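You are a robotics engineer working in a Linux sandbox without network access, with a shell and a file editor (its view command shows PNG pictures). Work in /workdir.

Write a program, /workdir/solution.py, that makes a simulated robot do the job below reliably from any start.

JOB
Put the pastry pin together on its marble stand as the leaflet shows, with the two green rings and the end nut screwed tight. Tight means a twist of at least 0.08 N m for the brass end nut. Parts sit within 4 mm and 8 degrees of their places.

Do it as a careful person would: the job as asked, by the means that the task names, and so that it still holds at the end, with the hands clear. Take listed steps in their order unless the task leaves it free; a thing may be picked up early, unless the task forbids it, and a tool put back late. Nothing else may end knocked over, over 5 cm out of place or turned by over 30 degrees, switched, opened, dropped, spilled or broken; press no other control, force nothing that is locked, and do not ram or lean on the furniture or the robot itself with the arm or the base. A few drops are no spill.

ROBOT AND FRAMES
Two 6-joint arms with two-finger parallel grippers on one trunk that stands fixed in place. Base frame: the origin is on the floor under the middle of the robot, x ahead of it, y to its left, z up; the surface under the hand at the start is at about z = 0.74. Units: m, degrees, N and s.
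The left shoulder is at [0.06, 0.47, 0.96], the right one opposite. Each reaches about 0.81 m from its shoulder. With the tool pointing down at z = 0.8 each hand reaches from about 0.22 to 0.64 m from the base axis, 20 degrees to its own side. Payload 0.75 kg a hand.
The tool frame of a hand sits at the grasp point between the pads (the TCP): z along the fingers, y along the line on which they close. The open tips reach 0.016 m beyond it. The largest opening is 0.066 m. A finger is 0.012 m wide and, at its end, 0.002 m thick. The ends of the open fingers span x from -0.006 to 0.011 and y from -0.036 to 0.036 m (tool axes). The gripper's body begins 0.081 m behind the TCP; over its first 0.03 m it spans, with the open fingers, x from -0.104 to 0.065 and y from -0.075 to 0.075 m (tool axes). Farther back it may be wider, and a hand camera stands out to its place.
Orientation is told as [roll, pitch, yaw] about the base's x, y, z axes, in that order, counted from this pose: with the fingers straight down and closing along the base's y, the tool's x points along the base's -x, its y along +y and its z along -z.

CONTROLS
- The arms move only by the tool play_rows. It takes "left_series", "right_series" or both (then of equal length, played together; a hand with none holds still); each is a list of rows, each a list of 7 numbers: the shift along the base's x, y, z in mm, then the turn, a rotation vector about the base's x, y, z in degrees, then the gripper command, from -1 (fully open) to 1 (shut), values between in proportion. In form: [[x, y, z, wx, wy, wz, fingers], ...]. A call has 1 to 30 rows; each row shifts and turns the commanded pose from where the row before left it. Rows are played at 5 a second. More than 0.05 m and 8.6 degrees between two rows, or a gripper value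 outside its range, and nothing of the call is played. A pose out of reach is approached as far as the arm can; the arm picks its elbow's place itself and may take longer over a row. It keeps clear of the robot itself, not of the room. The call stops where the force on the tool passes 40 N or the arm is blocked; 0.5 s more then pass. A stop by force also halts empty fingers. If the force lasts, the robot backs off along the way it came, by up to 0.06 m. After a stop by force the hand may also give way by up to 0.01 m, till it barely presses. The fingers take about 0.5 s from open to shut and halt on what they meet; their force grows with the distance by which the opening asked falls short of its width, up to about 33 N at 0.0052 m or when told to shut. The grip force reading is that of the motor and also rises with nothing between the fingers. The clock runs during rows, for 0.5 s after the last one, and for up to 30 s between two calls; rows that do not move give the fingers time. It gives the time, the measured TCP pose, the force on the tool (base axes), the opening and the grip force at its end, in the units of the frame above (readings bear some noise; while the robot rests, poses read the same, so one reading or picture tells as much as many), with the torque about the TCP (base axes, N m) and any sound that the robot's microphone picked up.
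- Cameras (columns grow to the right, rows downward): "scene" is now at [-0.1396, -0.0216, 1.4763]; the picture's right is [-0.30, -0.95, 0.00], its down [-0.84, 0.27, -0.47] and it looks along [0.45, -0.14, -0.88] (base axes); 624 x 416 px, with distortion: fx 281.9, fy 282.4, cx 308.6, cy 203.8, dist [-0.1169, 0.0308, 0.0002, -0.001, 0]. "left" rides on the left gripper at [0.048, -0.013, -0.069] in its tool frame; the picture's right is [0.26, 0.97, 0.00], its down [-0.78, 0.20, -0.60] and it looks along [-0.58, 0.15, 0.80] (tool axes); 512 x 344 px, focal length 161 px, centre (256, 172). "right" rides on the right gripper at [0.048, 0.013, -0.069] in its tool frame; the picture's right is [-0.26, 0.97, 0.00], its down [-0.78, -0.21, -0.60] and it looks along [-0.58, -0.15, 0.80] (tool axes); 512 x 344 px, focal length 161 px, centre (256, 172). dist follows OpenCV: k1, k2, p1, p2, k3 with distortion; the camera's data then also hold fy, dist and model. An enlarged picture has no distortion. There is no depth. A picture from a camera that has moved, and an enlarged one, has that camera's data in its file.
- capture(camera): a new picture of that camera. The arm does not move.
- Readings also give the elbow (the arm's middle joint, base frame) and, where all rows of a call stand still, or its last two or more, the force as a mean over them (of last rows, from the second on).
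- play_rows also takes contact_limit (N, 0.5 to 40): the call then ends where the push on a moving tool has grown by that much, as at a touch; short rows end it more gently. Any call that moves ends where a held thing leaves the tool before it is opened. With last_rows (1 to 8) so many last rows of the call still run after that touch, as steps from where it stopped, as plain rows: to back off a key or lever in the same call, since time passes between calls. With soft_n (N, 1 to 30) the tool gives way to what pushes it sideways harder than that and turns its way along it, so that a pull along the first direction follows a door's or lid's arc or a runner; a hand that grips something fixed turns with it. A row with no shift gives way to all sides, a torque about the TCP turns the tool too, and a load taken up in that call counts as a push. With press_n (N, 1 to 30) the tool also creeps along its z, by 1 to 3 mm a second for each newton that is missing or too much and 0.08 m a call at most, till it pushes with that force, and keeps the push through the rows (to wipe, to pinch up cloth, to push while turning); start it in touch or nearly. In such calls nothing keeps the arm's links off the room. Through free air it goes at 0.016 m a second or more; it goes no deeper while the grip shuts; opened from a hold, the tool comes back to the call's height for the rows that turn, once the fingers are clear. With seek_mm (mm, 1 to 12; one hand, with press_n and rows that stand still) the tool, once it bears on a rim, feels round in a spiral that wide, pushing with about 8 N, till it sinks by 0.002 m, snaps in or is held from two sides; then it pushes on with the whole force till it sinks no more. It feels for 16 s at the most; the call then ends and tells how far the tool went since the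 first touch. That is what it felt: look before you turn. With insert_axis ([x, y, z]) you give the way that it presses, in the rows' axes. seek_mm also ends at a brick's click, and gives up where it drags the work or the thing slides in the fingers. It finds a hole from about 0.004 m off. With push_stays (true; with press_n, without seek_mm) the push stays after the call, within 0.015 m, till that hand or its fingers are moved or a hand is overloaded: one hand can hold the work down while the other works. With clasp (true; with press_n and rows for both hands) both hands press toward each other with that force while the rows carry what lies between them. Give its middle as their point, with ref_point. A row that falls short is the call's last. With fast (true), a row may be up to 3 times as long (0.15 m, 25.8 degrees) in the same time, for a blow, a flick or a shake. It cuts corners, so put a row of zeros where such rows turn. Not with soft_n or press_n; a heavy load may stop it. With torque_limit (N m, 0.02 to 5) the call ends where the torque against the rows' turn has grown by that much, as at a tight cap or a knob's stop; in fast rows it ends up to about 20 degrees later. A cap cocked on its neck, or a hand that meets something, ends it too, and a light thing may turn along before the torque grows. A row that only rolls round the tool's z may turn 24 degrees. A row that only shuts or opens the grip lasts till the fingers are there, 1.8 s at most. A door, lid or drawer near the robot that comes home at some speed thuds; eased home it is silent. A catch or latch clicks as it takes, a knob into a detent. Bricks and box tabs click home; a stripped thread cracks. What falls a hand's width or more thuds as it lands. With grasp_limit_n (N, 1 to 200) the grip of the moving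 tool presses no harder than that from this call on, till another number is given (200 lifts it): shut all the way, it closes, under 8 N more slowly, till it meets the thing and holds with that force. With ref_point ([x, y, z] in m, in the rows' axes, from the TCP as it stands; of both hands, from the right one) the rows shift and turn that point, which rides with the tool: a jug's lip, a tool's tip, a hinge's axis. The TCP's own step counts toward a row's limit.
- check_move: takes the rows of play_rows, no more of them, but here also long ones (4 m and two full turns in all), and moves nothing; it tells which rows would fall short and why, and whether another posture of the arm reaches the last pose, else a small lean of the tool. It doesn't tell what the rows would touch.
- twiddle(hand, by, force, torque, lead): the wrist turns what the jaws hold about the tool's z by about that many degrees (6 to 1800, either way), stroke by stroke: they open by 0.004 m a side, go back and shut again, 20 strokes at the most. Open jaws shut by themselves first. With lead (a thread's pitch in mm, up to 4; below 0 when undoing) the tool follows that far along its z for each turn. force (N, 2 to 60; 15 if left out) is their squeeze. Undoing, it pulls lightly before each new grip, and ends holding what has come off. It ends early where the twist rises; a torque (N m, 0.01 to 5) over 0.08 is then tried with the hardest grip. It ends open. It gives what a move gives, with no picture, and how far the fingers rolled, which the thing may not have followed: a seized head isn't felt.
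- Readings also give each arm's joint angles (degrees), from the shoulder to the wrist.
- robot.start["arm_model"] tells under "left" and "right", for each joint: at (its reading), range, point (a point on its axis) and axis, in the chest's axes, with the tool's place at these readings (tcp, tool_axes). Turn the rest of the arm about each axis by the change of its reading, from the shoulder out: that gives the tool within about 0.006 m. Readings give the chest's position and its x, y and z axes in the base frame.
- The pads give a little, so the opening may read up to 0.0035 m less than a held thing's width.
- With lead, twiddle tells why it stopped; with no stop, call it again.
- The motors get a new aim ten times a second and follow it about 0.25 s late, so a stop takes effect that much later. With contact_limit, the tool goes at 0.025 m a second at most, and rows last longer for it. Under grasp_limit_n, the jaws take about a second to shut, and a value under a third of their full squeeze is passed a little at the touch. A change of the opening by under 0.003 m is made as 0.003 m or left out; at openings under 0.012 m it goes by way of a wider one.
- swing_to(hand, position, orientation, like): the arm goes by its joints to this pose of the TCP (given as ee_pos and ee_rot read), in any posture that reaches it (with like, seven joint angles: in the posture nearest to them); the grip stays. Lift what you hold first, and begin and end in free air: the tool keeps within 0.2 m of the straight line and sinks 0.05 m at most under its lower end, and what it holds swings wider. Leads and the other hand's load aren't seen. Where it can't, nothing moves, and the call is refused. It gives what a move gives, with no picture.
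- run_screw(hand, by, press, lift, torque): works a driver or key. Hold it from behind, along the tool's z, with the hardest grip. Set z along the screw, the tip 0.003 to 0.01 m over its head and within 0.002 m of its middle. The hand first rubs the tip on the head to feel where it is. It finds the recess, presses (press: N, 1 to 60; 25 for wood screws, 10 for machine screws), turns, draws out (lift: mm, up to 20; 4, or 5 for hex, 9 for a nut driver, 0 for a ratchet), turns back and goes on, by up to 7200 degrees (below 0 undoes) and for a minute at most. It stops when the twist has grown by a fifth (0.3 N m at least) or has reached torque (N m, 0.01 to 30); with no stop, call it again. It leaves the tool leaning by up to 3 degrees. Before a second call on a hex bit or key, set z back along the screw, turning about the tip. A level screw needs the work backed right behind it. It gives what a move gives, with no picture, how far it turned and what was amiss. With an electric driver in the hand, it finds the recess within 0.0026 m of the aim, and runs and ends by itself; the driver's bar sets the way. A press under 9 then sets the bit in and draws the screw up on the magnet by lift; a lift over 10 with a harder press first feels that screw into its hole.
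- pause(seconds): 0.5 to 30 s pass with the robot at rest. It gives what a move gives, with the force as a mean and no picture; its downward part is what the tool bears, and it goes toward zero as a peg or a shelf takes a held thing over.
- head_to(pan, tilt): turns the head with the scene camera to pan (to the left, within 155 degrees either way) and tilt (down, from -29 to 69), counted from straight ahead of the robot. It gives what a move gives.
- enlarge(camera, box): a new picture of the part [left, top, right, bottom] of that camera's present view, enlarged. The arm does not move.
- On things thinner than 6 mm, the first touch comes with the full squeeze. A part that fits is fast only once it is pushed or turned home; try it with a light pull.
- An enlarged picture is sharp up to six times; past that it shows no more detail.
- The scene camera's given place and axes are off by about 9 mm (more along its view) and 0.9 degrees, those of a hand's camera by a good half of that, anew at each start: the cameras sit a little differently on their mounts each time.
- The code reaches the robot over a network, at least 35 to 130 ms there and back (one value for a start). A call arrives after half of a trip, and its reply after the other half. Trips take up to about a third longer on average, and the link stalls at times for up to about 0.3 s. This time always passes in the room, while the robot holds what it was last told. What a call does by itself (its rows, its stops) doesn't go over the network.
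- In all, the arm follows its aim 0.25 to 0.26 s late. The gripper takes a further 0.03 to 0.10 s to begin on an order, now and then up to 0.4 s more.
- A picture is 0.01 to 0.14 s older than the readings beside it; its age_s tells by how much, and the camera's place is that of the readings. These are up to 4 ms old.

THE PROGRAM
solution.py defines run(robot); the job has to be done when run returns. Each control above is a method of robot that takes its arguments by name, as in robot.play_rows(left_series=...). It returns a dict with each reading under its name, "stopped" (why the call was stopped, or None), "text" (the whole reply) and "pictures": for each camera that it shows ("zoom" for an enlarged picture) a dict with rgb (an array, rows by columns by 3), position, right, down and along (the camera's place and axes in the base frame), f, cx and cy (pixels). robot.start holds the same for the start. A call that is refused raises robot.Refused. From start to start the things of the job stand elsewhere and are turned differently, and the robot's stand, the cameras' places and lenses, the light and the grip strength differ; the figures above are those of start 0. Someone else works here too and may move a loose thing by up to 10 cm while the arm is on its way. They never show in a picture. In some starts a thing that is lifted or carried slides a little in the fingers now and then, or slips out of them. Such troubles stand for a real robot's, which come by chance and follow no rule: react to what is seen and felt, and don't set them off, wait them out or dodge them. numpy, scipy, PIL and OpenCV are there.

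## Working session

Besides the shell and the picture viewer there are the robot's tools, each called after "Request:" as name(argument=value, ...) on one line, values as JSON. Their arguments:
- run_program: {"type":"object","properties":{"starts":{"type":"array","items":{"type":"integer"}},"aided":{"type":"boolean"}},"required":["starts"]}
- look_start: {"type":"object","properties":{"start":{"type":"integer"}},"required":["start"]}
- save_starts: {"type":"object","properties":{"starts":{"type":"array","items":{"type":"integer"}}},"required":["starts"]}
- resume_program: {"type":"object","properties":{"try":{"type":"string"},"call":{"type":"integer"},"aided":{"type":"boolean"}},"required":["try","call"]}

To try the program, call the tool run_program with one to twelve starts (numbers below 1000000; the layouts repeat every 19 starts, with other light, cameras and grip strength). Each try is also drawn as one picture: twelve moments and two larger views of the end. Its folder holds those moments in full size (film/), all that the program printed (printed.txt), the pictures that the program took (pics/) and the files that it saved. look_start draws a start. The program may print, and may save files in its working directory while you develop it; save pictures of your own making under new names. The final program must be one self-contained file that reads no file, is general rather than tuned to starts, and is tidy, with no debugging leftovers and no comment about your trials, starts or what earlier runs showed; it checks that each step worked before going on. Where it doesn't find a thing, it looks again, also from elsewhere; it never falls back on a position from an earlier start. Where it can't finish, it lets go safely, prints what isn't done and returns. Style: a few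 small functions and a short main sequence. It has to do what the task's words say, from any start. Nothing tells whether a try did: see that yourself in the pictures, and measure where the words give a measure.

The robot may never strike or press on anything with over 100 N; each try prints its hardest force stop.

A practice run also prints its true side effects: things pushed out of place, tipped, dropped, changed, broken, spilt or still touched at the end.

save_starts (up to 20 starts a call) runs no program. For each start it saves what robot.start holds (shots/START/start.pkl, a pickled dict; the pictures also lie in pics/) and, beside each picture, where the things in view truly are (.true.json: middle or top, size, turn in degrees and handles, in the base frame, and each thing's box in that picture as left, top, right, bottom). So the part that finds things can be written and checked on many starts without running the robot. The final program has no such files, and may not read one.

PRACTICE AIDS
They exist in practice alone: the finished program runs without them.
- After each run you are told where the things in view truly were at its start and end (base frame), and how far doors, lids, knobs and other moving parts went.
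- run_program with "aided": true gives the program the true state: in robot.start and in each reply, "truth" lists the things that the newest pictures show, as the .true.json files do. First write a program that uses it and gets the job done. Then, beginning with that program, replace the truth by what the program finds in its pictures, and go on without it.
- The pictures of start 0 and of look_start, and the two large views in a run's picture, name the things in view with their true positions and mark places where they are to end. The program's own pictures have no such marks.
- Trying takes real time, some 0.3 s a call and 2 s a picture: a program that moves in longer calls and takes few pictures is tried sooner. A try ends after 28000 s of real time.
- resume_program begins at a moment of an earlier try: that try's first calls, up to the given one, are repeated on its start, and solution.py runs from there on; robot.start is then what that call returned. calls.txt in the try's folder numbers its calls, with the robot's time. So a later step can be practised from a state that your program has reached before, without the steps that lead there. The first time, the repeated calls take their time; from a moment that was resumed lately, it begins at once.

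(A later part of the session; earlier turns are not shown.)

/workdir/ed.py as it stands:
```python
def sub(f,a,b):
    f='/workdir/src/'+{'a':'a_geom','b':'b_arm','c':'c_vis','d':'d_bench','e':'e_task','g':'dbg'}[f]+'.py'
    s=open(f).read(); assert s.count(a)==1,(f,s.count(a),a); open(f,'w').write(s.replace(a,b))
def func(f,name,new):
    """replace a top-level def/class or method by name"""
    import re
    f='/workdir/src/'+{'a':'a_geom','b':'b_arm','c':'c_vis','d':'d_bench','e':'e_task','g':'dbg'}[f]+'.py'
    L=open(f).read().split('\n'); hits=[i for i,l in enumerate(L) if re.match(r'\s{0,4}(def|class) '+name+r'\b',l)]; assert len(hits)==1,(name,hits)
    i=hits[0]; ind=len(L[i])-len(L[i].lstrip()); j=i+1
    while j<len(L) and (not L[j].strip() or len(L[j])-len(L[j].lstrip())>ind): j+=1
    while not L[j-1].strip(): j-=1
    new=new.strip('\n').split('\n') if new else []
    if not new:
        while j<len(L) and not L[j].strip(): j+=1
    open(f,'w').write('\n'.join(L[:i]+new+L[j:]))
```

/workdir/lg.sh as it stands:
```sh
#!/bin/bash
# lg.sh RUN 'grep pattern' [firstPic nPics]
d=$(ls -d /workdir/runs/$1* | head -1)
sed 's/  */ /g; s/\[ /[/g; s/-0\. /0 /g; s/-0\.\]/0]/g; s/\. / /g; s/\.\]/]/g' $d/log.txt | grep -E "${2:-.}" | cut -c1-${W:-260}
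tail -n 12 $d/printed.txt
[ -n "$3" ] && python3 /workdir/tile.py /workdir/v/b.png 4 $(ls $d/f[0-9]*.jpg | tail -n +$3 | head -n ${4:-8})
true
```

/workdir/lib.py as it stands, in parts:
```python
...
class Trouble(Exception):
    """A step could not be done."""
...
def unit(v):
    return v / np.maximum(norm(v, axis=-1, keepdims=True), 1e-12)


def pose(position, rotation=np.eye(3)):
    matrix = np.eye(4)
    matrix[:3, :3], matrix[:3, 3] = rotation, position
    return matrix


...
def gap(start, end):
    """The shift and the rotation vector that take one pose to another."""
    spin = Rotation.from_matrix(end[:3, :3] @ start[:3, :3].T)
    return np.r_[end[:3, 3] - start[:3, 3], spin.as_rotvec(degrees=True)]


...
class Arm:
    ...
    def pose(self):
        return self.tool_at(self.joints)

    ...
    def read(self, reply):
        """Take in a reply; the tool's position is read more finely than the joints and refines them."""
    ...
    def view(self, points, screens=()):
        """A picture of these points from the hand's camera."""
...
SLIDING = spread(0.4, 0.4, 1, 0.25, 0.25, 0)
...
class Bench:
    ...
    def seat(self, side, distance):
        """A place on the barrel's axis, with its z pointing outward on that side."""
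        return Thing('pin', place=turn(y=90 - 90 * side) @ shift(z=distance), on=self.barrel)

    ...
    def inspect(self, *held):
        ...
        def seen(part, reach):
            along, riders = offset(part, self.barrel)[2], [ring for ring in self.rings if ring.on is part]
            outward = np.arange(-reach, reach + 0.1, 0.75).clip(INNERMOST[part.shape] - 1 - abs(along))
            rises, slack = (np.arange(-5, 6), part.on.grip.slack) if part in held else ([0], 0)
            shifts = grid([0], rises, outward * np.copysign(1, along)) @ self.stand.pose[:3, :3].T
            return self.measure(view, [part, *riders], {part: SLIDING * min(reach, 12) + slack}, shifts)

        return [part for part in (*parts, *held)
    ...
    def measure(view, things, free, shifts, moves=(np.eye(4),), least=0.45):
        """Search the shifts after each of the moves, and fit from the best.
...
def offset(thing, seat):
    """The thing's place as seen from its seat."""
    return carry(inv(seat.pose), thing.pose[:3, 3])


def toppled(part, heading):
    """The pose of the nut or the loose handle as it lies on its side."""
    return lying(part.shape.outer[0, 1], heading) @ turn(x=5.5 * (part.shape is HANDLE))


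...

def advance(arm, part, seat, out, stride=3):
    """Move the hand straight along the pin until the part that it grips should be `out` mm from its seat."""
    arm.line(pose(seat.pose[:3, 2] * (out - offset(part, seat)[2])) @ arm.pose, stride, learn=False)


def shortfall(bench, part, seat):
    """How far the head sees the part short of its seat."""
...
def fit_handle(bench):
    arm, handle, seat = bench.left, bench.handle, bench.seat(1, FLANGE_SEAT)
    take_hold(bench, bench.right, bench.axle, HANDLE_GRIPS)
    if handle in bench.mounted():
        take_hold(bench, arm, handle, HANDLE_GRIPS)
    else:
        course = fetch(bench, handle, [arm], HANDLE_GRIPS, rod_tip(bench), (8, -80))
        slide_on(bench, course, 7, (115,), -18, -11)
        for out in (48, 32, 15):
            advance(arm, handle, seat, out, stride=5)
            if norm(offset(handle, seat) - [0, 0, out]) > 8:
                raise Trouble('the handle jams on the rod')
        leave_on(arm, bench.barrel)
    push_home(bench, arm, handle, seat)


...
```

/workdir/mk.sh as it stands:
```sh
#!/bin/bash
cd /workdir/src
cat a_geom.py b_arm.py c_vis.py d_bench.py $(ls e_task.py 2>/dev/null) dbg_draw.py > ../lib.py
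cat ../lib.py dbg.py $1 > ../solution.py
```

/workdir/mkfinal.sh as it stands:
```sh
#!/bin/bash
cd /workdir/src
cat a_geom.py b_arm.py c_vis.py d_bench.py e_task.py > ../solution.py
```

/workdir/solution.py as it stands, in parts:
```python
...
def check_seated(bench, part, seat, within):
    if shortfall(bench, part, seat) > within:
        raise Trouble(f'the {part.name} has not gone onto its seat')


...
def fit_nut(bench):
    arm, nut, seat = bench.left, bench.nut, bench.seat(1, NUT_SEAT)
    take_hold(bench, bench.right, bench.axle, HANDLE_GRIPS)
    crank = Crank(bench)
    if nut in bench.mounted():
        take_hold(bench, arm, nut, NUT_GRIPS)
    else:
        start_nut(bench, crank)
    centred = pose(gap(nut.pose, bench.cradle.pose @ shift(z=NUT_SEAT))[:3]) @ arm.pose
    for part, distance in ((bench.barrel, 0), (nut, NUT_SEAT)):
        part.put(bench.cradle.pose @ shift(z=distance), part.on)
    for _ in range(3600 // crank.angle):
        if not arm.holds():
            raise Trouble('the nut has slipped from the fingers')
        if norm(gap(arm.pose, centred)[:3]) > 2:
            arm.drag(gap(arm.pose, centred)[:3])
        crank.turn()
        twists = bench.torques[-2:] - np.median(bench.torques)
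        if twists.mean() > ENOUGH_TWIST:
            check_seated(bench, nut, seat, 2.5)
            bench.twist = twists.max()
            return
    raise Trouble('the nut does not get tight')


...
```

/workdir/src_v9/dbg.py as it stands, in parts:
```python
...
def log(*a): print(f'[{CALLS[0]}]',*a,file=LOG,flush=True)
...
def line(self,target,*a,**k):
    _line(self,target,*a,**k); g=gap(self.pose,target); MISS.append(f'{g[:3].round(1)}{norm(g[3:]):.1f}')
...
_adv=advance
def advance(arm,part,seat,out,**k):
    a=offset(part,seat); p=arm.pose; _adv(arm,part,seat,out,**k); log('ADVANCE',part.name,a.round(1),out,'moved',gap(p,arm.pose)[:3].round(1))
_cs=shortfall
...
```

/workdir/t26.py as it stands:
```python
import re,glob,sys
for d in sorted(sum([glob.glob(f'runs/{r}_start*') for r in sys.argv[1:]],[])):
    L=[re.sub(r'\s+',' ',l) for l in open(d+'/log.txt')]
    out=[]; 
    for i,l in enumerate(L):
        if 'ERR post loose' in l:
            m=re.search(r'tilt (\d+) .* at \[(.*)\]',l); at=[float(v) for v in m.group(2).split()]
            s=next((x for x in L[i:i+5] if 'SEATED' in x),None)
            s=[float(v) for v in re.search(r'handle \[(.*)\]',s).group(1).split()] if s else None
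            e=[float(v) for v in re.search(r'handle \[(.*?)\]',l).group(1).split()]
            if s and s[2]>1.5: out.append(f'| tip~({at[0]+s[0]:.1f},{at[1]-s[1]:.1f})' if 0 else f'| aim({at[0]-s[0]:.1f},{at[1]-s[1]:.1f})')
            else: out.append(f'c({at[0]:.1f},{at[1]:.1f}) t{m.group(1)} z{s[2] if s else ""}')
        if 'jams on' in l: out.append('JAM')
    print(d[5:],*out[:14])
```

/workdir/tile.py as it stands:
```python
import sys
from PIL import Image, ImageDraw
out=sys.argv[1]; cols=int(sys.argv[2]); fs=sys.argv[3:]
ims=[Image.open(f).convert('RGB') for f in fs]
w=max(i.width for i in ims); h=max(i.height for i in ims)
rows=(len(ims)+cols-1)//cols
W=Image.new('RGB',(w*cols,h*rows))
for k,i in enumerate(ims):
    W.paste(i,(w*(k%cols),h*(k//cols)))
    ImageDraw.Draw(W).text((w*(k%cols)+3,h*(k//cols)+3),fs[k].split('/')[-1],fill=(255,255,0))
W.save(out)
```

```bash
cd /workdir && cat > e_tmp.py <<'EOF'
from ed import *
sub('d',"""            return self.measure(view, [part, *riders], {part: SLIDING * min(reach, 12) + slack}, shifts)
""","""            doubt = without_depth(view, part, SLIDING * min(reach, 12) + slack)
            return self.measure(view, [part, *riders], {part: doubt}, shifts)
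""")
sub('d','''def toppled(part, heading):''','''def without_depth(view, part, doubt):
    """The doubt about a level part's pose, less what lies along the line of sight and so cannot be told from afar."""
    sight = unit(offset(view.camera, part) * [1, 1, 0])
    shown = block_diag(np.eye(3) - np.outer(sight, sight), np.outer(sight, sight))
    return shown @ doubt @ shown


def toppled(part, heading):''')
func('e','advance','''def advance(arm, part, seat, out, stride=3):
    """Move the hand straight along the pin until its part should be `out` mm from the seat; returns the miss."""
    target = pose(seat.pose[:3, 2] * (out - offset(part, seat)[2])) @ arm.pose
    arm.line(target, stride, learn=False)
    return norm(gap(arm.pose, target)[:3])
''')
sub('e',"""        for out in (48, 32, 15):
            advance(arm, handle, seat, out, stride=5)
            if norm(offset(handle, seat) - [0, 0, out]) > 8:
                raise Trouble('the handle jams on the rod')
""","""        if any(advance(arm, handle, seat, out, stride=6) > 11 for out in (38, 15)):
            raise Trouble('the handle jams on the rod')
""")
s=open('src/dbg.py').read()
s=s.replace("_adv(arm,part,seat,out,**k); log('ADVANCE',part.name,a.round(1),out,'moved',gap(p,arm.pose)[:3].round(1))","r=_adv(arm,part,seat,out,**k); log('ADVANCE',part.name,a.round(1),out,'moved',gap(p,arm.pose)[:3].round(1),round(r,1)); return r")
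open('src/dbg.py','w').write(s)
EOF
python3 e_tmp.py && ./mk.sh x_0.py && W=170 ./lg.sh 062_start216 | awk '/STEP screw/{f=1} f' | grep -E 'ADVANCE|SEATED|TROUBLE|AXIAL|STEP|twist' | awk '/twist [0-9]/{printf "%s ",$NF;next}{print}' | cut -c1-330; for s in 315 1002; do ./lg.sh 062_start$s 'twist [0-9]' | awk '/twist [0-9]+ /{printf "%s ",$NF}' ; echo; done
```

```text
[509] STEP screw the nut tight real 1241s
[545] AXIAL true barrel 4.0 axle -90.0 brass 170.0 | mine 3.3 -89.6 172.5
[545] SEATED end nut [-0.4 -2.5 2.5]
[546] ADVANCE end nut [-0.4 -2.5 2.5] -3.5 moved [0.6 -1.6 -0.7]
0.0 -0.0 0.0 -0.01 -0.02 [568] AXIAL true barrel 7.0 axle -90.0 brass 167.0 | mine 6.0 -89.4 169.8
[569] ADVANCE end nut [-1 -2.3 -0.2] 6 moved [-1.1 6 1.1]
[570] AXIAL true barrel 13.0 axle -90.0 brass 167.0 | mine 11.9 -89.3 170.0
0.03 -0.0 -0.02 0.02 0.01 0.03 0.03 0.01 0.02 -0.01 -0.02 0.02 -0.02 -0.02 0.04 0.02 0.03 -0.0 0.03 0.27 [658] AXIAL true barrel -3.0 axle -90.0 brass 161.0 | mine -3.9 -89.2 162.5
[658] SEATED end nut [-0.2 0.3 2.5]
[658] TROUBLE the end nut has not gone onto its seat @ check_seated < fit_nut < run < run < <module> < _run_code
[675] AXIAL true barrel -3.0 axle -90.0 brass 161.0 | mine -3.9 -89.2 162.5
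[676] STEP screw the nut tight real 1980s
-0.02 [707] AXIAL true barrel -3.0 axle -90.0 brass 161.0 | mine -3.2 -89.7 161.6
[707] SEATED end nut [0.2 -0.1 1.6]
[722] AXIAL true barrel -3.0 axle -90.0 brass 161.0 | mine -3.2 -89.7 161.7
[723] STEP centre the barrel real 2070s
[745] AXIAL true barrel 0.0 axle -90.0 brass 161.0 | mine -0.4 -90.0 161.7
[746] STEP None real 2101s
The pin is together; the nut took a twist of 0.28 N m.
0.0 -0.01 -0.06 0.0 -0.02 -0.01 -0.0 0.02 0.01 -0.01 -0.0 -0.02 0.01 0.04 0.0 -0.0 0.0 -0.02 -0.01 0.01 -0.03 -0.04 -0.02 0.0 -0.0 0.0 0.07 0.06 0.11 0.13 
0.0 -0.0 -0.01 -0.01 -0.01 0.0 -0.01 0.02 -0.05 0.02 -0.01 0.03 0.01 0.01 -0.0 -0.0 0.02 -0.02 0.02 -0.0 -0.03 -0.01 0.01 0.0 0.03 0.02 0.02 0.0 -0.02 -0.01 0.0 0.11 0.07 0.08 0.12 0.09 0.12 0.12 
```

```bash
cd /workdir && cat > e_tmp.py <<'EOF'
from ed import *
sub('e',"check_seated(bench, nut, seat, 2.5)","check_seated(bench, nut, seat, 3)")
EOF
python3 e_tmp.py && ./mk.sh x_0.py && python3 -c "import ast;ast.parse(open('solution.py').read())"
```

```text
(no output)
```

Request:
run_program(starts=[309,315,319,216,219,1004,1010,1011], aided=true)

```text
start 309: the program ran to its end; ended at 1139 s after 571 calls; force stops 0; side effects: none; picture: runs/063_start309/film.png
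truly, at the start (base frame, m): marble pin stand middle [0.468, 0.091, 0.762], turned -95.0 degrees; pin barrel middle [0.372, 0.109, 0.781], turned -176.0 degrees; green gauge ring middle [0.485, -0.054, 0.744], turned -105.0 degrees; green gauge ring middle [0.326, -0.17, 0.744], turned 179.0 degrees; handled axle middle [0.307, 0.056, 0.766], turned 89.0 degrees; loose pin handle middle [0.312, 0.263, 0.775], turned 17.0 degrees; brass end nut middle [0.487, 0.245, 0.749], turned -21.0 degrees; orange gauge ring middle [0.475, -0.145, 0.744], turned -90.0 degrees; notched rest middle [0.345, 0.058, 0.754], turned -87.0 degrees; pastry pin leaflet middle [0.649, 0.046, 0.873], turned -87.0 degrees; orange gauge ring middle [0.475, 0.315, 0.744], turned -90.0 degrees; tamarind ball middle [0.39, 0.417, 0.755], turned -97.0 degrees; coconut tart middle [0.475, 0.417, 0.751], turned -90.0 degrees; coconut tart middle [0.39, 0.493, 0.751], turned -97.0 degrees; pink coconut square middle [0.56, 0.417, 0.754], turned -83.0 degrees; coconut drop middle [0.475, 0.493, 0.754], turned -90.0 degrees
truly, at the end (base frame, m): marble pin stand middle [0.469, 0.091, 0.762], turned -96.0 degrees; pin barrel middle [0.469, 0.092, 0.79], turned -7.0 degrees; green gauge ring middle [0.46, 0.008, 0.789], turned -6.0 degrees; green gauge ring middle [0.477, 0.177, 0.789], turned -6.0 degrees; handled axle middle [0.469, 0.097, 0.789], turned -6.0 degrees; loose pin handle middle [0.481, 0.217, 0.788], turned 174.0 degrees; brass end nut middle [0.485, 0.261, 0.789], turned 174.0 degrees; coconut tart middle [0.39, 0.493, 0.751], turned -97.0 degrees; tamarind ball middle [0.39, 0.417, 0.755], turned -97.0 degrees; coconut drop middle [0.475, 0.493, 0.754], turned -90.0 degrees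; coconut tart middle [0.475, 0.417, 0.751], turned -90.0 degrees; short divider middle [0.331, 0.675, 0.759], turned -90.0 degrees; short divider middle [0.302, 0.675, 0.759], turned -90.0 degrees; short divider middle [0.36, 0.675, 0.759], turned -90.0 degrees; long divider middle [0.389, 0.675, 0.759], turned -90.0 degrees; divider rack middle [0.36, 0.675, 0.747], turned -90.0 degrees
The pin is together; the nut took a twist of 0.21 N m.

start 315: the program ran to its end; ended at 1101 s after 534 calls; force stops 0; side effects: none; picture: runs/063_start315/film.png
truly, at the start (base frame, m): marble pin stand middle [0.473, -0.015, 0.762], turned -91.0 degrees; pin barrel middle [0.388, 0.011, 0.781], turned 180.0 degrees; green gauge ring middle [0.492, -0.163, 0.744], turned -72.0 degrees; green gauge ring middle [0.307, -0.31, 0.744], turned -132.0 degrees; handled axle middle [0.319, -0.038, 0.766], turned 85.0 degrees; loose pin handle middle [0.4, 0.18, 0.775], turned -62.0 degrees; brass end nut middle [0.486, 0.127, 0.749], turned -176.0 degrees; orange gauge ring middle [0.475, -0.245, 0.744], turned -90.0 degrees; notched rest middle [0.357, -0.039, 0.754], turned -91.0 degrees; orange gauge ring middle [0.475, 0.215, 0.744], turned -90.0 degrees; tamarind ball middle [0.39, 0.317, 0.755], turned -97.0 degrees; pastry pin leaflet middle [0.673, 0.01, 0.873], turned -86.0 degrees; coconut tart middle [0.475, 0.317, 0.751], turned -90.0 degrees; coconut tart middle [0.39, 0.393, 0.751], turned -97.0 degrees; pink coconut square middle [0.56, 0.317, 0.754], turned -83.0 degrees; coconut drop middle [0.475, 0.393, 0.754], turned -90.0 degrees
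truly, at the end (base frame, m): marble pin stand middle [0.473, -0.015, 0.762], turned -91.0 degrees; pin barrel middle [0.473, -0.016, 0.79], turned -159.0 degrees; green gauge ring middle [0.473, 0.069, 0.789], turned -1.0 degrees; green gauge ring middle [0.472, -0.1, 0.789], turned 179.0 degrees; handled axle middle [0.473, -0.011, 0.789], turned 0.0 degrees; loose pin handle middle [0.474, 0.11, 0.788], turned -1.0 degrees; brass end nut middle [0.474, 0.154, 0.789], turned 179.0 degrees; short divider middle [0.302, 0.575, 0.759], turned -90.0 degrees; short divider middle [0.331, 0.575, 0.759], turned -90.0 degrees; short divider middle [0.36, 0.575, 0.759], turned -90.0 degrees; coconut tart middle [0.39, 0.393, 0.751], turned -97.0 degrees; long divider middle [0.389, 0.575, 0.759], turned -90.0 degrees; divider rack middle [0.36, 0.575, 0.747], turned -90.0 degrees; long divider middle [0.418, 0.575, 0.759], turned -90.0 degrees; tamarind ball middle [0.39, 0.317, 0.755], turned -97.0 degrees; coconut drop middle [0.475, 0.393, 0.754], turned -90.0 degrees
The pin is together; the nut took a twist of 0.21 N m.

start 319: the program ran to its end; ended at 1093 s after 555 calls; force stops 0; side effects: none; picture: runs/063_start319/film.png
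truly, at the start (base frame, m): marble pin stand middle [0.511, 0.069, 0.762], turned -88.0 degrees; pin barrel middle [0.426, 0.111, 0.781], turned -179.0 degrees; green gauge ring middle [0.46, -0.101, 0.744], turned -82.0 degrees; green gauge ring middle [0.351, -0.168, 0.744], turned 116.0 degrees; handled axle middle [0.359, 0.06, 0.766], turned 87.0 degrees; loose pin handle middle [0.456, 0.267, 0.775], turned 141.0 degrees; brass end nut middle [0.37, 0.279, 0.749], turned -41.0 degrees; orange gauge ring middle [0.525, 0.265, 0.744], turned -90.0 degrees; tamarind ball middle [0.44, 0.367, 0.755], turned -97.0 degrees; coconut tart middle [0.525, 0.367, 0.751], turned -90.0 degrees; notched rest middle [0.397, 0.061, 0.754], turned -89.0 degrees; coconut tart middle [0.44, 0.443, 0.751], turned -97.0 degrees; pink coconut square middle [0.61, 0.367, 0.754], turned -83.0 degrees; coconut drop middle [0.525, 0.443, 0.754], turned -90.0 degrees; orange gauge ring middle [0.525, -0.195, 0.744], turned -90.0 degrees; pink coconut square middle [0.61, 0.443, 0.754], turned -83.0 degrees
truly, at the end (base frame, m): marble pin stand middle [0.512, 0.069, 0.762], turned -88.0 degrees; pin barrel middle [0.512, 0.068, 0.79], turned 2.0 degrees; green gauge ring middle [0.514, -0.016, 0.789], turned -178.0 degrees; green gauge ring middle [0.509, 0.153, 0.789], turned 2.0 degrees; handled axle middle [0.512, 0.073, 0.789], turned -178.0 degrees; loose pin handle middle [0.508, 0.194, 0.788], turned -178.0 degrees; brass end nut middle [0.507, 0.238, 0.789], turned -178.0 degrees; coconut tart middle [0.44, 0.443, 0.751], turned -97.0 degrees; short divider middle [0.352, 0.625, 0.759], turned -90.0 degrees; short divider middle [0.381, 0.625, 0.759], turned -90.0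 degrees; tamarind ball middle [0.44, 0.367, 0.755], turned -97.0 degrees; short divider middle [0.41, 0.625, 0.759], turned -90.0 degrees; long divider middle [0.439, 0.625, 0.759], turned -90.0 degrees; divider rack middle [0.41, 0.625, 0.747], turned -90.0 degrees; long divider middle [0.468, 0.625, 0.759], turned -90.0 degrees; coconut drop middle [0.525, 0.443, 0.754], turned -90.0 degrees
The pin is together; the nut took a twist of 0.23 N m.

start 216: the program ran to its end; ended at 1050 s after 518 calls; force stops 0; side effects: none; picture: runs/063_start216/film.png
truly, at the start (base frame, m): marble pin stand middle [0.449, -0.035, 0.762], turned -90.0 degrees; pin barrel middle [0.365, 0.005, 0.781], turned 178.0 degrees; green gauge ring middle [0.427, -0.16, 0.744], turned -85.0 degrees; green gauge ring middle [0.332, -0.27, 0.744], turned 126.0 degrees; handled axle middle [0.295, -0.042, 0.766], turned 84.0 degrees; loose pin handle middle [0.482, 0.133, 0.775], turned -54.0 degrees; brass end nut middle [0.395, 0.188, 0.749], turned 94.0 degrees; notched rest middle [0.333, -0.043, 0.754], turned -92.0 degrees; orange gauge ring middle [0.475, 0.215, 0.744], turned -90.0 degrees; tamarind ball middle [0.39, 0.317, 0.755], turned -97.0 degrees; coconut tart middle [0.475, 0.317, 0.751], turned -90.0 degrees; coconut tart middle [0.39, 0.393, 0.751], turned -97.0 degrees; pastry pin leaflet middle [0.671, 0.026, 0.873], turned -84.0 degrees; pink coconut square middle [0.56, 0.317, 0.754], turned -83.0 degrees; orange gauge ring middle [0.475, -0.245, 0.744], turned -90.0 degrees; coconut drop middle [0.475, 0.393, 0.754], turned -90.0 degrees
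truly, at the end (base frame, m): marble pin stand middle [0.449, -0.035, 0.762], turned -91.0 degrees; pin barrel middle [0.449, -0.035, 0.79], turned -179.0 degrees; green gauge ring middle [0.448, -0.12, 0.789], turned -1.0 degrees; green gauge ring middle [0.451, 0.049, 0.789], turned 179.0 degrees; handled axle middle [0.449, -0.031, 0.789], turned -1.0 degrees; loose pin handle middle [0.451, 0.09, 0.788], turned -1.0 degrees; brass end nut middle [0.452, 0.134, 0.789], turned 179.0 degrees; short divider middle [0.302, 0.575, 0.759], turned -90.0 degrees; short divider middle [0.331, 0.575, 0.759], turned -90.0 degrees; short divider middle [0.36, 0.575, 0.759], turned -90.0 degrees; long divider middle [0.389, 0.575, 0.759], turned -90.0 degrees; coconut tart middle [0.39, 0.393, 0.751], turned -97.0 degrees; divider rack middle [0.36, 0.575, 0.747], turned -90.0 degrees; long divider middle [0.418, 0.575, 0.759], turned -90.0 degrees; tamarind ball middle [0.39, 0.317, 0.755], turned -97.0 degrees; coconut drop middle [0.475, 0.393, 0.754], turned -90.0 degrees
The pin is together; the nut took a twist of 0.18 N m.

start 219: the program ran to its end; ended at 1062 s after 525 calls; force stops 0; side effects: none; picture: runs/063_start219/film.png
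truly, at the start (base frame, m): marble pin stand middle [0.478, 0.08, 0.762], turned -90.0 degrees; pin barrel middle [0.379, 0.14, 0.781], turned -177.0 degrees; green gauge ring middle [0.519, -0.072, 0.744], turned 97.0 degrees; green gauge ring middle [0.36, -0.176, 0.744], turned 152.0 degrees; handled axle middle [0.314, 0.087, 0.766], turned 89.0 degrees; loose pin handle middle [0.396, 0.306, 0.775], turned -25.0 degrees; brass end nut middle [0.502, 0.253, 0.749], turned -170.0 degrees; notched rest middle [0.352, 0.089, 0.754], turned -87.0 degrees; orange gauge ring middle [0.475, 0.315, 0.744], turned -90.0 degrees; tamarind ball middle [0.39, 0.417, 0.755], turned -97.0 degrees; coconut tart middle [0.475, 0.417, 0.751], turned -90.0 degrees; coconut tart middle [0.39, 0.493, 0.751], turned -97.0 degrees; pink coconut square middle [0.56, 0.417, 0.754], turned -83.0 degrees; pastry pin leaflet middle [0.673, 0.09, 0.873], turned -88.0 degrees; coconut drop middle [0.475, 0.493, 0.754], turned -90.0 degrees; orange gauge ring middle [0.475, -0.145, 0.744], turned -90.0 degrees
truly, at the end (base frame, m): marble pin stand middle [0.478, 0.08, 0.762], turned -90.0 degrees; pin barrel middle [0.478, 0.079, 0.79], turned -178.0 degrees; green gauge ring middle [0.478, -0.006, 0.789], turned 0.0 degrees; green gauge ring middle [0.478, 0.163, 0.789], turned 0.0 degrees; handled axle middle [0.478, 0.083, 0.789], turned 0.0 degrees; loose pin handle middle [0.478, 0.204, 0.788], turned 0.0 degrees; brass end nut middle [0.478, 0.248, 0.789], turned 180.0 degrees; coconut tart middle [0.39, 0.493, 0.751], turned -97.0 degrees; tamarind ball middle [0.39, 0.417, 0.755], turned -97.0 degrees; coconut drop middle [0.475, 0.493, 0.754], turned -90.0 degrees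; coconut tart middle [0.475, 0.417, 0.751], turned -90.0 degrees; short divider middle [0.302, 0.675, 0.759], turned -90.0 degrees; short divider middle [0.331, 0.675, 0.759], turned -90.0 degrees; short divider middle [0.36, 0.675, 0.759], turned -90.0 degrees; long divider middle [0.389, 0.675, 0.759], turned -90.0 degrees; divider rack middle [0.36, 0.675, 0.747], turned -90.0 degrees
The pin is together; the nut took a twist of 0.23 N m.

start 1004: the program ran to its end; ended at 1143 s after 545 calls; force stops 0; side effects: none; picture: runs/063_start1004/film.png
truly, at the start (base frame, m): marble pin stand middle [0.51, 0.004, 0.762], turned -92.0 degrees; pin barrel middle [0.422, -0.028, 0.781], turned -179.0 degrees; green gauge ring middle [0.526, -0.207, 0.744], turned -86.0 degrees; green gauge ring middle [0.359, -0.321, 0.744], turned -109.0 degrees; handled axle middle [0.355, -0.079, 0.766], turned 87.0 degrees; loose pin handle middle [0.449, 0.202, 0.775], turned -141.0 degrees; brass end nut middle [0.389, 0.168, 0.749], turned -24.0 degrees; orange gauge ring middle [0.525, -0.295, 0.744], turned -90.0 degrees; pastry pin leaflet middle [0.679, -0.075, 0.873], turned -90.0 degrees; notched rest middle [0.393, -0.079, 0.754], turned -89.0 degrees; tamarind ball middle [0.44, 0.267, 0.755], turned -97.0 degrees; orange gauge ring middle [0.525, 0.165, 0.744], turned -90.0 degrees; coconut tart middle [0.44, 0.343, 0.751], turned -97.0 degrees; coconut tart middle [0.525, 0.267, 0.751], turned -90.0 degrees
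truly, at the end (base frame, m): marble pin stand middle [0.51, 0.003, 0.762], turned -92.0 degrees; pin barrel middle [0.51, 0.004, 0.79], turned -2.0 degrees; green gauge ring middle [0.508, -0.081, 0.789], turned 178.0 degrees; green gauge ring middle [0.513, 0.088, 0.789], turned -2.0 degrees; handled axle middle [0.51, 0.009, 0.789], turned -2.0 degrees; loose pin handle middle [0.514, 0.13, 0.788], turned 178.0 degrees; brass end nut middle [0.515, 0.174, 0.789], turned -2.0 degrees; short divider middle [0.352, 0.525, 0.759], turned -90.0 degrees; short divider middle [0.381, 0.525, 0.759], turned -90.0 degrees; short divider middle [0.41, 0.525, 0.759], turned -90.0 degrees; long divider middle [0.439, 0.525, 0.759], turned -90.0 degrees; divider rack middle [0.41, 0.525, 0.747], turned -90.0 degrees; long divider middle [0.468, 0.525, 0.759], turned -90.0 degrees; coconut tart middle [0.44, 0.343, 0.751], turned -97.0 degrees; tamarind ball middle [0.44, 0.267, 0.755], turned -97.0 degrees; coconut drop middle [0.525, 0.343, 0.754], turned -90.0 degrees
The pin is together; the nut took a twist of 0.16 N m.

start 1010: the program ran to its end; ended at 1181 s after 590 calls; force stops 0; side effects: none; picture: runs/063_start1010/film.png
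truly, at the start (base frame, m): marble pin stand middle [0.518, -0.02, 0.762], turned -82.0 degrees; pin barrel middle [0.412, -0.05, 0.781], turned -174.0 degrees; green gauge ring middle [0.495, -0.184, 0.744], turned -103.0 degrees; green gauge ring middle [0.413, -0.327, 0.744], turned -175.0 degrees; handled axle middle [0.35, -0.107, 0.766], turned 92.0 degrees; loose pin handle middle [0.411, 0.181, 0.775], turned 99.0 degrees; brass end nut middle [0.394, 0.128, 0.749], turned -16.0 degrees; notched rest middle [0.387, -0.103, 0.754], turned -84.0 degrees; orange gauge ring middle [0.525, -0.295, 0.744], turned -90.0 degrees; tamarind ball middle [0.44, 0.267, 0.755], turned -97.0 degrees; orange gauge ring middle [0.525, 0.165, 0.744], turned -90.0 degrees; coconut tart middle [0.525, 0.267, 0.751], turned -90.0 degrees; coconut tart middle [0.44, 0.343, 0.751], turned -97.0 degrees; pastry pin leaflet middle [0.72, -0.055, 0.873], turned -101.0 degrees; coconut drop middle [0.525, 0.343, 0.754], turned -90.0 degrees; pink coconut square middle [0.61, 0.267, 0.754], turned -83.0 degrees
truly, at the end (base frame, m): marble pin stand middle [0.52, -0.02, 0.762], turned -83.0 degrees; pin barrel middle [0.52, -0.021, 0.79], turned 7.0 degrees; green gauge ring middle [0.53, -0.105, 0.789], turned 7.0 degrees; green gauge ring middle [0.509, 0.063, 0.789], turned -173.0 degrees; handled axle middle [0.519, -0.017, 0.789], turned 7.0 degrees; loose pin handle middle [0.505, 0.103, 0.788], turned 7.0 degrees; brass end nut middle [0.499, 0.147, 0.789], turned 7.0 degrees; short divider middle [0.352, 0.525, 0.759], turned -90.0 degrees; short divider middle [0.381, 0.525, 0.759], turned -90.0 degrees; short divider middle [0.41, 0.525, 0.759], turned -90.0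 degrees; long divider middle [0.439, 0.525, 0.759], turned -90.0 degrees; divider rack middle [0.41, 0.525, 0.747], turned -90.0 degrees; long divider middle [0.468, 0.525, 0.759], turned -90.0 degrees; coconut tart middle [0.44, 0.343, 0.751], turned -97.0 degrees; tamarind ball middle [0.44, 0.267, 0.755], turned -97.0 degrees; coconut drop middle [0.525, 0.343, 0.754], turned -90.0 degrees
While trying to fit the left ring: the green ring is not seen in the hand.
The pin is together; the nut took a twist of 0.17 N m.

start 1011: the program ran to its end; ended at 1008 s after 492 calls; force stops 0; side effects: none; picture: runs/063_start1011/film.png
truly, at the start (base frame, m): marble pin stand middle [0.528, -0.12, 0.762], turned -90.0 degrees; pin barrel middle [0.445, -0.04, 0.781], turned -179.0 degrees; green gauge ring middle [0.519, -0.259, 0.744], turned -95.0 degrees; green gauge ring middle [0.423, -0.333, 0.744], turned 150.0 degrees; handled axle middle [0.378, -0.092, 0.766], turned 87.0 degrees; loose pin handle middle [0.361, 0.119, 0.775], turned -73.0 degrees; brass end nut middle [0.384, 0.19, 0.749], turned 117.0 degrees; orange gauge ring middle [0.525, -0.345, 0.744], turned -90.0 degrees; notched rest middle [0.416, -0.091, 0.754], turned -89.0 degrees; tamarind ball middle [0.44, 0.217, 0.755], turned -97.0 degrees; orange gauge ring middle [0.525, 0.115, 0.744], turned -90.0 degrees; coconut tart middle [0.44, 0.293, 0.751], turned -97.0 degrees; coconut tart middle [0.525, 0.217, 0.751], turned -90.0 degrees; pastry pin leaflet middle [0.684, -0.068, 0.873], turned -91.0 degrees
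truly, at the end (base frame, m): marble pin stand middle [0.528, -0.12, 0.762], turned -90.0 degrees; pin barrel middle [0.528, -0.12, 0.79], turned 0.0 degrees; green gauge ring middle [0.528, -0.205, 0.789], turned 180.0 degrees; green gauge ring middle [0.529, -0.036, 0.789], turned 0.0 degrees; handled axle middle [0.529, -0.116, 0.789], turned 0.0 degrees; loose pin handle middle [0.529, 0.005, 0.788], turned 0.0 degrees; brass end nut middle [0.53, 0.05, 0.789], turned 180.0 degrees; short divider middle [0.352, 0.475, 0.759], turned -90.0 degrees; short divider middle [0.381, 0.475, 0.759], turned -90.0 degrees; short divider middle [0.41, 0.475, 0.759], turned -90.0 degrees; long divider middle [0.439, 0.475, 0.759], turned -90.0 degrees; divider rack middle [0.41, 0.475, 0.747], turned -90.0 degrees; long divider middle [0.468, 0.475, 0.759], turned -90.0 degrees; coconut tart middle [0.44, 0.293, 0.751], turned -97.0 degrees; pink coconut square middle [0.44, 0.657, 0.754], turned -97.0 degrees; orange gauge ring middle [0.525, -0.345, 0.744], turned -90.0 degrees
The pin is together; the nut took a twist of 0.14 N m.
```

```bash
cd /workdir && cp -r src src_v10 && python3 t26.py 063; grep -h 'ADVANCE loose' runs/063_*/log.txt | awk '{printf "%s ",$NF}'; echo; grep -h 'SEATED end nut' runs/063_*/log.txt | sed 's/.*nut//; s/  */ /g' | tr '\n' ' '; echo; W=200 ./lg.sh 063_start1010 | grep -B12 -A12 -m1 'TROUBLE' | cut -c1-170
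```

```text
063_start1004 | aim(-1.2,0.3) c(0.5,-0.9) t89 z-18.0
063_start1010 | aim(3.0,0.0) c(3.1,0.1) t90 z-17.0
063_start1011 | aim(1.2,-0.6) c(2.1,-0.9) t91 z-17.0
063_start216 | aim(1.9,1.1) c(1.1,1.1) t90 z-17.3
063_start219 | aim(1.1,-0.6) c(0.0,-0.9) t90 z-17.0
063_start309 | aim(-0.3,-0.4) c(1.3,-0.9) t90 z-17.1
063_start315 | aim(3.5,-0.4) c(2.3,0.1) t90 z-17.1
063_start319 | aim(0.5,1.1) c(0.4,0.1) t91 z-18.0
0.9 2.7 1.5 1.1 1.3 1.4 1.2 1.0 1.3 1.1 1.0 0.6 0.5 1.3 0.7 0.3 
 [-0.4 0.8 1.3]  [-0.1 0.1 1.6]  [ 1. -0.6 1.7]  [ 0.4 -0.4 0.1]  [ 0.4 -0.5 2.1]  [ 0.2 -0.2 0.7]  [-0.1 -0.8 3.7]  [-0.2 0.1 0.8]  [ 0.1 -1.2 2.9]  [-0.1 0.1 0.8]  [0.6 0. 3.8]  [ 0.4 -0.3 1.2]  [ 0.2 -1.6 3.1]  [-0.3 0.3 1.1]  [ 0.3 -1.1 4.9]  [-0. 0. 1.9] 
[135] ERR pre green ring [0.7 0.8 0.4] tilt 91 90.6 yaw 96.0 96.6 at [0.9 0.1 101.1]
[135] ERR post green ring [1.3 0.2 -0.4] tilt 91 90.1 yaw 96.0 96.0 at [0.9 0.1 101.1]
[135] SEATED green ring [0.2 0.5 14.5]
[137] settle left [-1.3 0.2 -1.1]0.5 [-0.1 -0.7 0.7]0.2
[139] f034 scene 0.83 scene[0.1 0.4 -0.4 -0.1 -0.1 -0.1]
[139] f034 scene 0.68 barrel[0.1 -0.1 -0.5 0 0 0 ]
[139] f034 scene 0.6 n ring[2 -0.3 -3 -2.3 -1.7 -1.3]
[139] ERR pre green ring [1.2 0.7 0.5] tilt 80 90.1 yaw 110.0 96.5 at [-0.6 -0.9 90.8]
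[139] ERR post green ring [0.9 1 -3.1] tilt 80 92.2 yaw 110.0 98.9 at [-0.6 -0.9 90.8]
[139] SEATED green ring [-1.1 -1.2 7.3]
[142] f035 left 0.5 n ring[-1.4 -0.6 0.1 0.1 0.8 0 ]
[142] f035 left 0.28 n ring[-2.3 -0.9 1.1 0.1 -0.5 0.1]
[142] TROUBLE the green ring is not seen in the hand @ see_load < look < see_pin < line_up < slide_on < fit_ring
[149] COURSE left table cost 0.9 spin 130 pen 0
[152] settle left [-0.5 0.2 -1.4]0.3
[160] search scene green ring True [364.95 210.95 744.48] [0 0 1]
[160] f036 scene 0.84 stand[-1.4 1.6 0 0 0 0.2]
[160] f036 scene 0.86 axle[0.1 -1.1 0 0 0 0 ]
[160] f036 scene 0.8 handle[-0.3 -1.1 0 0 0 0 ]
[160] f036 scene 0.91 nd nut[-0.2 -1.2 0 0 0 0 ]
[160] f036 scene 0.86 n ring[0.2 -1.1 0 0 0 0 ]
[161] f037 scene 0.8 scene[-0.8 0.5 0.3 -0.1 0 0 ]
[161] f037 scene 0.76 barrel[0 0 -0.7 0 0 0 ]
[161] HEAD | barrel [-0.1 -0.1 1.4]
[162] TRUE no stand
```

```bash
cd /workdir && ./mkfinal.sh && python3 unused.py; awk 'length>120' solution.py | wc -l; wc -l solution.py; grep -nE 'open\(|pickle|truth|imwrite|log\(' solution.py; python3 -c "import solution" && cp solution.py final_v2.py && md5sum solution.py
```

```text
unused local edges eye
1569 lines; longest 120 over120 0
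0
1569 solution.py
839:    red, green, blue = np.log(cv2.GaussianBlur(view.rgb, (0, 0), 1) + 6.0).transpose(2, 0, 1)
33ce124f8ae84dd28bca88b4f8cf6254  solution.py
```

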